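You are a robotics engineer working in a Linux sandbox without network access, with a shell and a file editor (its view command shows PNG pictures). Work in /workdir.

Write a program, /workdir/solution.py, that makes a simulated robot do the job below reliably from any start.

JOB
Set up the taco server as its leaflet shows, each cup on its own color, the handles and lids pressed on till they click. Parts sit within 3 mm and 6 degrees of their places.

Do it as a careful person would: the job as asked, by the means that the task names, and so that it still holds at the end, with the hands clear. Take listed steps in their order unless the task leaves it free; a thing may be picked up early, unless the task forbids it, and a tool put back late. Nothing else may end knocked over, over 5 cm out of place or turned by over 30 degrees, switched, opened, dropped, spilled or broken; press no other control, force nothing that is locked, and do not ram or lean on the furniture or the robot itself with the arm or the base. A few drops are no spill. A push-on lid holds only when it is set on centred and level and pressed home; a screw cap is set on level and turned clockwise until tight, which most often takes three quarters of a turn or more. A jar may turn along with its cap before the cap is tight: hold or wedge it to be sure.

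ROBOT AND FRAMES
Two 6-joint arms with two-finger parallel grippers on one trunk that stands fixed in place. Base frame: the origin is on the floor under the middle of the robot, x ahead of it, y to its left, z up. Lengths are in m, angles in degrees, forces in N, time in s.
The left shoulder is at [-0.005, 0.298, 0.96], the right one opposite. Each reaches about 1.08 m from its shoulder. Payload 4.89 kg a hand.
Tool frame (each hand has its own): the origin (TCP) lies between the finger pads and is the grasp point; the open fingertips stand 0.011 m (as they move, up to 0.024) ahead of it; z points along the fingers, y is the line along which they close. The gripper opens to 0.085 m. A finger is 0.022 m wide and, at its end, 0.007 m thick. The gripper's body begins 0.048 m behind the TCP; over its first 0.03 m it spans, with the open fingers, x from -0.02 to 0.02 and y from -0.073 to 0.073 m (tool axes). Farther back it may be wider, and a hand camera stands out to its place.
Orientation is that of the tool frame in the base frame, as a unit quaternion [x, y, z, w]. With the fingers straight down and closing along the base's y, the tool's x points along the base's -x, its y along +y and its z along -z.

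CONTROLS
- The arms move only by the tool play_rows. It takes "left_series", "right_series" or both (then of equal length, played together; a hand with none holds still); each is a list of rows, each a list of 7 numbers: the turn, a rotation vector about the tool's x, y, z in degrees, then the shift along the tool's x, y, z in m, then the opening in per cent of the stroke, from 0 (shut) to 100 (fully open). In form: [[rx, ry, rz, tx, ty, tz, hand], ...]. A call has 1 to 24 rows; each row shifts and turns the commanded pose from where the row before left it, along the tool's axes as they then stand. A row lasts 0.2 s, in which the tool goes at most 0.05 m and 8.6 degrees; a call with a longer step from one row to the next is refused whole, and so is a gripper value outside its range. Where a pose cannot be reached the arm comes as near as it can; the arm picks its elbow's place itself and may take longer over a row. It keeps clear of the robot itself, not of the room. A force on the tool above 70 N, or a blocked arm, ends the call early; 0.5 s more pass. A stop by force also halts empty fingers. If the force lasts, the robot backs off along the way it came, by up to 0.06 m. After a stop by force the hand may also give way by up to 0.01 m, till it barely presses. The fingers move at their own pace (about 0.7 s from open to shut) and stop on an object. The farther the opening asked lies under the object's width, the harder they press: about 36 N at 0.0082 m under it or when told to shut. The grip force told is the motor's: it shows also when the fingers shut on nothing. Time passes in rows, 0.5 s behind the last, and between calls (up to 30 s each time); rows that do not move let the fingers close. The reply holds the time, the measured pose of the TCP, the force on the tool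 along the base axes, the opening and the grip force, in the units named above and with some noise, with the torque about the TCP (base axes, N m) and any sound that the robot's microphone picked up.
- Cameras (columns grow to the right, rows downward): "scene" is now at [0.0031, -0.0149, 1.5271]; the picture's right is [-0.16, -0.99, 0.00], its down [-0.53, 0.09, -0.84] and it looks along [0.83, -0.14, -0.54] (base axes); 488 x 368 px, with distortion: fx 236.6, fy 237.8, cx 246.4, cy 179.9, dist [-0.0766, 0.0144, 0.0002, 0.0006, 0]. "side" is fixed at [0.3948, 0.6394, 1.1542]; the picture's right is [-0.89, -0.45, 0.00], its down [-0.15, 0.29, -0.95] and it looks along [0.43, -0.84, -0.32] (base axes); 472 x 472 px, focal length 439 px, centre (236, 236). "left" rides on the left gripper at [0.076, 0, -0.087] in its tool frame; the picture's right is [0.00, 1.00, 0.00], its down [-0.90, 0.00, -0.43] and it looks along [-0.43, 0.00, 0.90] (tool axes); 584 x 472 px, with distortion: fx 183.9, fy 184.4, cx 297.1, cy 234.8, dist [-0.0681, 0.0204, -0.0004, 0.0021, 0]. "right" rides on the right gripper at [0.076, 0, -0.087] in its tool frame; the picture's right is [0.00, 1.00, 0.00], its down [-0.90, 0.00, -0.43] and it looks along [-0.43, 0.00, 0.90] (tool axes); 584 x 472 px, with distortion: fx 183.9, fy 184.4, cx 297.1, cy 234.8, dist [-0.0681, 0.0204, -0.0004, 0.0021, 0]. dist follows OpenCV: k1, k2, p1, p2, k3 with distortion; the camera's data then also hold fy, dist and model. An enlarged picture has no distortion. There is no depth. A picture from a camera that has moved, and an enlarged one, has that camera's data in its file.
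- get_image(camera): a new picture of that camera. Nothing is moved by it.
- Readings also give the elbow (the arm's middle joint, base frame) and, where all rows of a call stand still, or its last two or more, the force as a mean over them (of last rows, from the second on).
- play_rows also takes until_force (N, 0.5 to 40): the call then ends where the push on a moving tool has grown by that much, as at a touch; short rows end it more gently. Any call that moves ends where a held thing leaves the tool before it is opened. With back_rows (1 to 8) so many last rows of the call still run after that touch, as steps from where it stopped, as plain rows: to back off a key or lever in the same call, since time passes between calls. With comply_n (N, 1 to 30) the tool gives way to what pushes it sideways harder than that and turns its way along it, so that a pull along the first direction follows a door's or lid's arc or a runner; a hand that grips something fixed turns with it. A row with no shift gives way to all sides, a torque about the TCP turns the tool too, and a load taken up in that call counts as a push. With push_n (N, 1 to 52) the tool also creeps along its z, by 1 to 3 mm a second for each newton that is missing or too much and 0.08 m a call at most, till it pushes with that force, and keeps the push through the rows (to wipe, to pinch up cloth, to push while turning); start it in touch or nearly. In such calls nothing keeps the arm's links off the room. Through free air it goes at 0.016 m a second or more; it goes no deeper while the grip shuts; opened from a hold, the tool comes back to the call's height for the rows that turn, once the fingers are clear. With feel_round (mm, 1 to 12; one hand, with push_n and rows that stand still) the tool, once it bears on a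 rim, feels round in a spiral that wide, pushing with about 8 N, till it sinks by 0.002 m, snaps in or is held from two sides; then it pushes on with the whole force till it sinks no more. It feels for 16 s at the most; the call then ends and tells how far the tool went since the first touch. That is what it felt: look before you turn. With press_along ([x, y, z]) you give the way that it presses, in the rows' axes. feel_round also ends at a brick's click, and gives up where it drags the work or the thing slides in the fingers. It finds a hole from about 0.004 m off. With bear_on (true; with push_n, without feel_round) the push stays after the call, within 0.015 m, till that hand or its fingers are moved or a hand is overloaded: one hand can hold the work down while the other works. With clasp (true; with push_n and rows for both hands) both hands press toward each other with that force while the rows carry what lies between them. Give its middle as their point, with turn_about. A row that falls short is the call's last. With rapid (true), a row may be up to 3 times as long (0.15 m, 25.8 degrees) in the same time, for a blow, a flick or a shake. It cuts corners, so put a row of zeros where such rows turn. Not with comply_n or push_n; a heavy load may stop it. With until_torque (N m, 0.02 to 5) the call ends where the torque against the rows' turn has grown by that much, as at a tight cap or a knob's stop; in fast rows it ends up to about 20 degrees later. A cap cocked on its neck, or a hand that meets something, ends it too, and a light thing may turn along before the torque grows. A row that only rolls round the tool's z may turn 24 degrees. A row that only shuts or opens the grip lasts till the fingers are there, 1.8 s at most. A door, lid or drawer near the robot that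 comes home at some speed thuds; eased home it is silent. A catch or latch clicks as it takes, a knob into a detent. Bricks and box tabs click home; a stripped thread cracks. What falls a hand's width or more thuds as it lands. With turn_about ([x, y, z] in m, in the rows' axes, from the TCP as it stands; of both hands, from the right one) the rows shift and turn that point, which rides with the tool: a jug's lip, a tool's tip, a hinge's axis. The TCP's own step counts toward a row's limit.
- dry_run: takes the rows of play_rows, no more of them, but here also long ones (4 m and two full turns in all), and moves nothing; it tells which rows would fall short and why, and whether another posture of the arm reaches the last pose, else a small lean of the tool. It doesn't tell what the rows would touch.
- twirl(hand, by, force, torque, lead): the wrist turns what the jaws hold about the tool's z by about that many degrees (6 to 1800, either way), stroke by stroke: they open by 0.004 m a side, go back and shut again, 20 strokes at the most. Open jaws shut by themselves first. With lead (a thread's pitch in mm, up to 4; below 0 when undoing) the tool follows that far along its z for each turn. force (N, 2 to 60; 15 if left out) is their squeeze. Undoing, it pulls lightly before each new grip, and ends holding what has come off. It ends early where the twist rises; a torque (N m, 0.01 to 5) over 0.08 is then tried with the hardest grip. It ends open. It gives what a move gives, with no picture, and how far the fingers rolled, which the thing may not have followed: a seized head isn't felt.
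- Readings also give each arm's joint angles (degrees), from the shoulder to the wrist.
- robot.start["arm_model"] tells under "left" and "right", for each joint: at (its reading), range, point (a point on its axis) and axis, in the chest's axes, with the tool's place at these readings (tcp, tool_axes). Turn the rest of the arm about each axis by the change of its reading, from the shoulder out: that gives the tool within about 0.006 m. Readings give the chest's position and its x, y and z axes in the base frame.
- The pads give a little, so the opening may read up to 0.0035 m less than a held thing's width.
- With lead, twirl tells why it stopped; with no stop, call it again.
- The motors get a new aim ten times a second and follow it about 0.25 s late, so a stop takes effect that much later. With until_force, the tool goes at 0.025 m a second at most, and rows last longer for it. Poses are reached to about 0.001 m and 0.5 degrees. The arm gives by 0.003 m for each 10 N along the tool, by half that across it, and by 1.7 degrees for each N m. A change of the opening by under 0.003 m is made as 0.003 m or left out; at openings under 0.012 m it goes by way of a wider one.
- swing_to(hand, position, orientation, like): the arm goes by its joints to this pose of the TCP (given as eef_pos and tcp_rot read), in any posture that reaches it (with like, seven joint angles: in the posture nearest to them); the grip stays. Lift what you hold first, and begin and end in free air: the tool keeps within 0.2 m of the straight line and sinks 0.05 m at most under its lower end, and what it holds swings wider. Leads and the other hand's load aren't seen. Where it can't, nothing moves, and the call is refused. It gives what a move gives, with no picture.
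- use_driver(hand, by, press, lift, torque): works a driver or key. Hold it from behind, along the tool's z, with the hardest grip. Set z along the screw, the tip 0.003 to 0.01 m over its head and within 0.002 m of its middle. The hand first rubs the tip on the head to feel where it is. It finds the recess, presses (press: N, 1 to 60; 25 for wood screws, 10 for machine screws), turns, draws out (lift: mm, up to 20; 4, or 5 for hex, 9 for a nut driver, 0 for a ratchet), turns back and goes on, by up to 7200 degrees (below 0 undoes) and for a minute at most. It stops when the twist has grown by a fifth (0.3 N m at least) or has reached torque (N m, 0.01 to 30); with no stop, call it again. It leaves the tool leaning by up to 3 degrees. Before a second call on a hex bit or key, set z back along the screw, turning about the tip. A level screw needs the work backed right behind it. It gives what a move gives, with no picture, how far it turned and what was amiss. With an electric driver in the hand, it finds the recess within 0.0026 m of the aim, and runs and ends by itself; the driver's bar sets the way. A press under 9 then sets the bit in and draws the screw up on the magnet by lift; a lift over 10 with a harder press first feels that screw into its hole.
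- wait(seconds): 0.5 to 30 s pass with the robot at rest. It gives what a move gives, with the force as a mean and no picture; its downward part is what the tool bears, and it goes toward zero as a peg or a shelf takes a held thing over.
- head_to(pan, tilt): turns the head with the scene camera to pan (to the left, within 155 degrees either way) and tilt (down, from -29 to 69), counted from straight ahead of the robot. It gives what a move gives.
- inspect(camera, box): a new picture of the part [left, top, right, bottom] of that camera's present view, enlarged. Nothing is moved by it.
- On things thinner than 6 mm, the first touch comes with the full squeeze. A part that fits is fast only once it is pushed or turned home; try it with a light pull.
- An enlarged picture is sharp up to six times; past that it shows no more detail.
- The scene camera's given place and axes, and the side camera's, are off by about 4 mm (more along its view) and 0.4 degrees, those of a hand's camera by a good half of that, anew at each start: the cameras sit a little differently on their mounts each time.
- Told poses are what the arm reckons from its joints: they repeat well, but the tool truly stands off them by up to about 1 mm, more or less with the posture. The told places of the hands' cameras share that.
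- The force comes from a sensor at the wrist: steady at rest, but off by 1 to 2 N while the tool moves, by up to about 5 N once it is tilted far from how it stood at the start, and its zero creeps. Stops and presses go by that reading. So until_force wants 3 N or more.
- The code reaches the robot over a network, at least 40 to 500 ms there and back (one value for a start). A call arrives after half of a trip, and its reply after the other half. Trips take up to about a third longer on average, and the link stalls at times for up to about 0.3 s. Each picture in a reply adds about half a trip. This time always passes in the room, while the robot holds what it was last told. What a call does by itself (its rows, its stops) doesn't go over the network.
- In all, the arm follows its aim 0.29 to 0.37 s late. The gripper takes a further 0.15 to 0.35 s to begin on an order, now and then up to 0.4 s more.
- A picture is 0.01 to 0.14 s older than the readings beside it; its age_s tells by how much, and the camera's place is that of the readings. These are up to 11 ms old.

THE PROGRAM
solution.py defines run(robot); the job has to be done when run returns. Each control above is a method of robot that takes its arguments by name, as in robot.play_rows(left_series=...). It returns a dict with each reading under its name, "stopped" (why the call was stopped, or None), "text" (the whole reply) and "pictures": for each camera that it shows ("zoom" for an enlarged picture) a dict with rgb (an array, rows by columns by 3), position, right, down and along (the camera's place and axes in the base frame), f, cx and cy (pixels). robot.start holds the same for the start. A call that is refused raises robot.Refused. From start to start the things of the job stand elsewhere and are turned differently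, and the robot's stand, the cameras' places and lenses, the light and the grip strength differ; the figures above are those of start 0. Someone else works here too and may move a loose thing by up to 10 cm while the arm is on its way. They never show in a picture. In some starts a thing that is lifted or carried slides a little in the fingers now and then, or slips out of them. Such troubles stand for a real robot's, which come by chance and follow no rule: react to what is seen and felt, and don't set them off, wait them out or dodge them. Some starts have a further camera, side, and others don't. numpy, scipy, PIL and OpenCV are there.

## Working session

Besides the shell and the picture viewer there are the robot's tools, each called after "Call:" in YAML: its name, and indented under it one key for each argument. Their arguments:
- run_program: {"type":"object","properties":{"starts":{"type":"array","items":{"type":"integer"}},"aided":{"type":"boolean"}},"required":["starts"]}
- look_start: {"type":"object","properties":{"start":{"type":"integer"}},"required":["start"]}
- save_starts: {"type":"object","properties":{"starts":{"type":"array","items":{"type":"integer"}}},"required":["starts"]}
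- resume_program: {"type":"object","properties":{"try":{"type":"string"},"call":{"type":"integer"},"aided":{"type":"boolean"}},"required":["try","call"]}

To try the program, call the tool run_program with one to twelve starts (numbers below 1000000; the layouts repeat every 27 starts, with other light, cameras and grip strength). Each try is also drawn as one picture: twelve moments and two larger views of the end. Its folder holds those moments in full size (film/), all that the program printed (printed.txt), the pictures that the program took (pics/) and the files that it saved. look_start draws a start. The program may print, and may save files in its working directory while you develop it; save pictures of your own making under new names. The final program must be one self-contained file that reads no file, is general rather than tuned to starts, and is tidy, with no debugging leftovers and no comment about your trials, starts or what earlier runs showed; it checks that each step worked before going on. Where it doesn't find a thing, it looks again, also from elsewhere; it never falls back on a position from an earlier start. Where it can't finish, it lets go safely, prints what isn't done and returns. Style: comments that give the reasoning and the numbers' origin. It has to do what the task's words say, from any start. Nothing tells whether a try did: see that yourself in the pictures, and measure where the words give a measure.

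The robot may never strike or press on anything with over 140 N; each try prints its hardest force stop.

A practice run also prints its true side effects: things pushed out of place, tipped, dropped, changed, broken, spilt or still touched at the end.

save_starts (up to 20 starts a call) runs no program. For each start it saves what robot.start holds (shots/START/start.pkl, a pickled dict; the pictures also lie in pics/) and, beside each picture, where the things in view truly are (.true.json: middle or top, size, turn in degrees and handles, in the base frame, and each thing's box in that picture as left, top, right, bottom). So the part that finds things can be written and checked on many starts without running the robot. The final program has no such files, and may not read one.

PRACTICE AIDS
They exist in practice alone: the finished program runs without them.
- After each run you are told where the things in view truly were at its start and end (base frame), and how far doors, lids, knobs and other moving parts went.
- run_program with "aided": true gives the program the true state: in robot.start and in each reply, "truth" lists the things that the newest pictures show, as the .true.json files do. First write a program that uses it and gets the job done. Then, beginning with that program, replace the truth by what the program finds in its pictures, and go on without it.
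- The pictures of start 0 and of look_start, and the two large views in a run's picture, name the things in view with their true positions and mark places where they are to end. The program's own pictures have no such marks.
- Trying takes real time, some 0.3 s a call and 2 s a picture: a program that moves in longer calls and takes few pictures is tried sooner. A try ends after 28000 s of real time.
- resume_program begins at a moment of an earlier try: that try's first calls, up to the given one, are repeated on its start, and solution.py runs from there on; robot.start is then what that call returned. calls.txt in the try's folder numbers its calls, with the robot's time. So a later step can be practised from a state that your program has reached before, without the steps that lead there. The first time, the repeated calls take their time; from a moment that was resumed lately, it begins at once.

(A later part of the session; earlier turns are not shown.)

View /tmp/m.png

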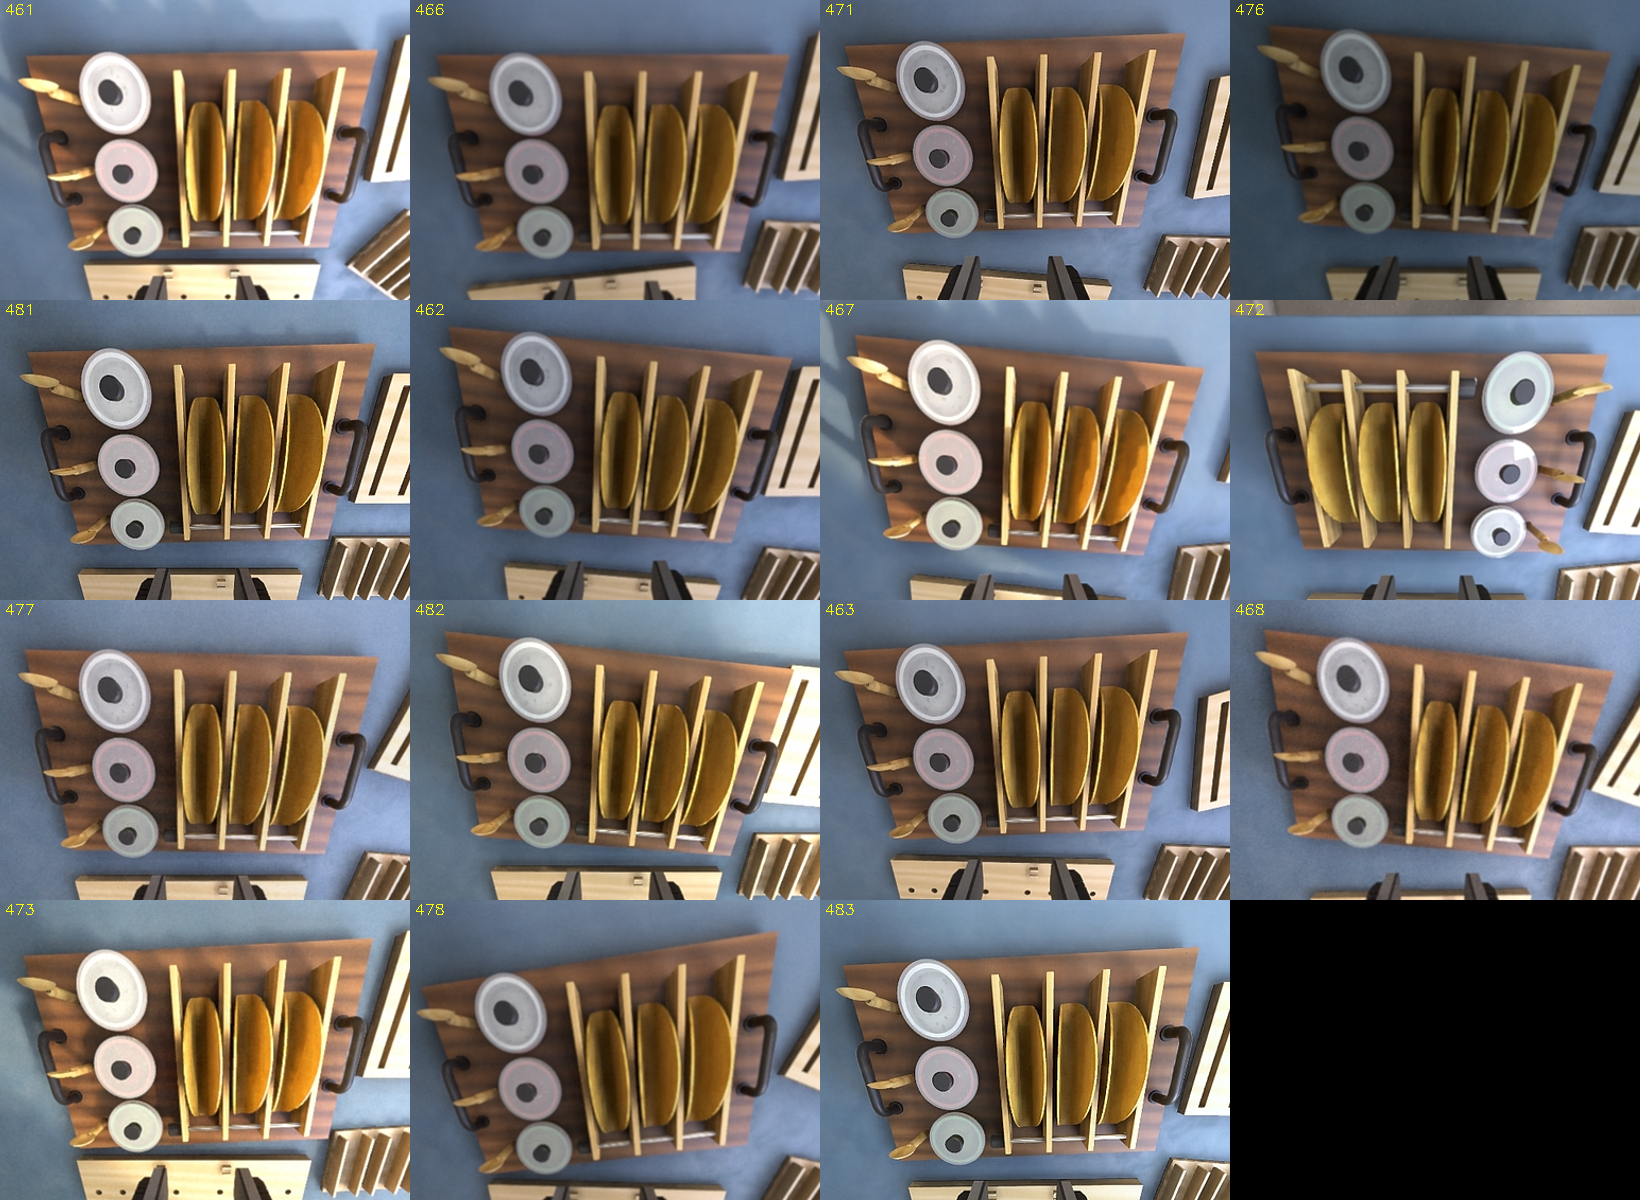

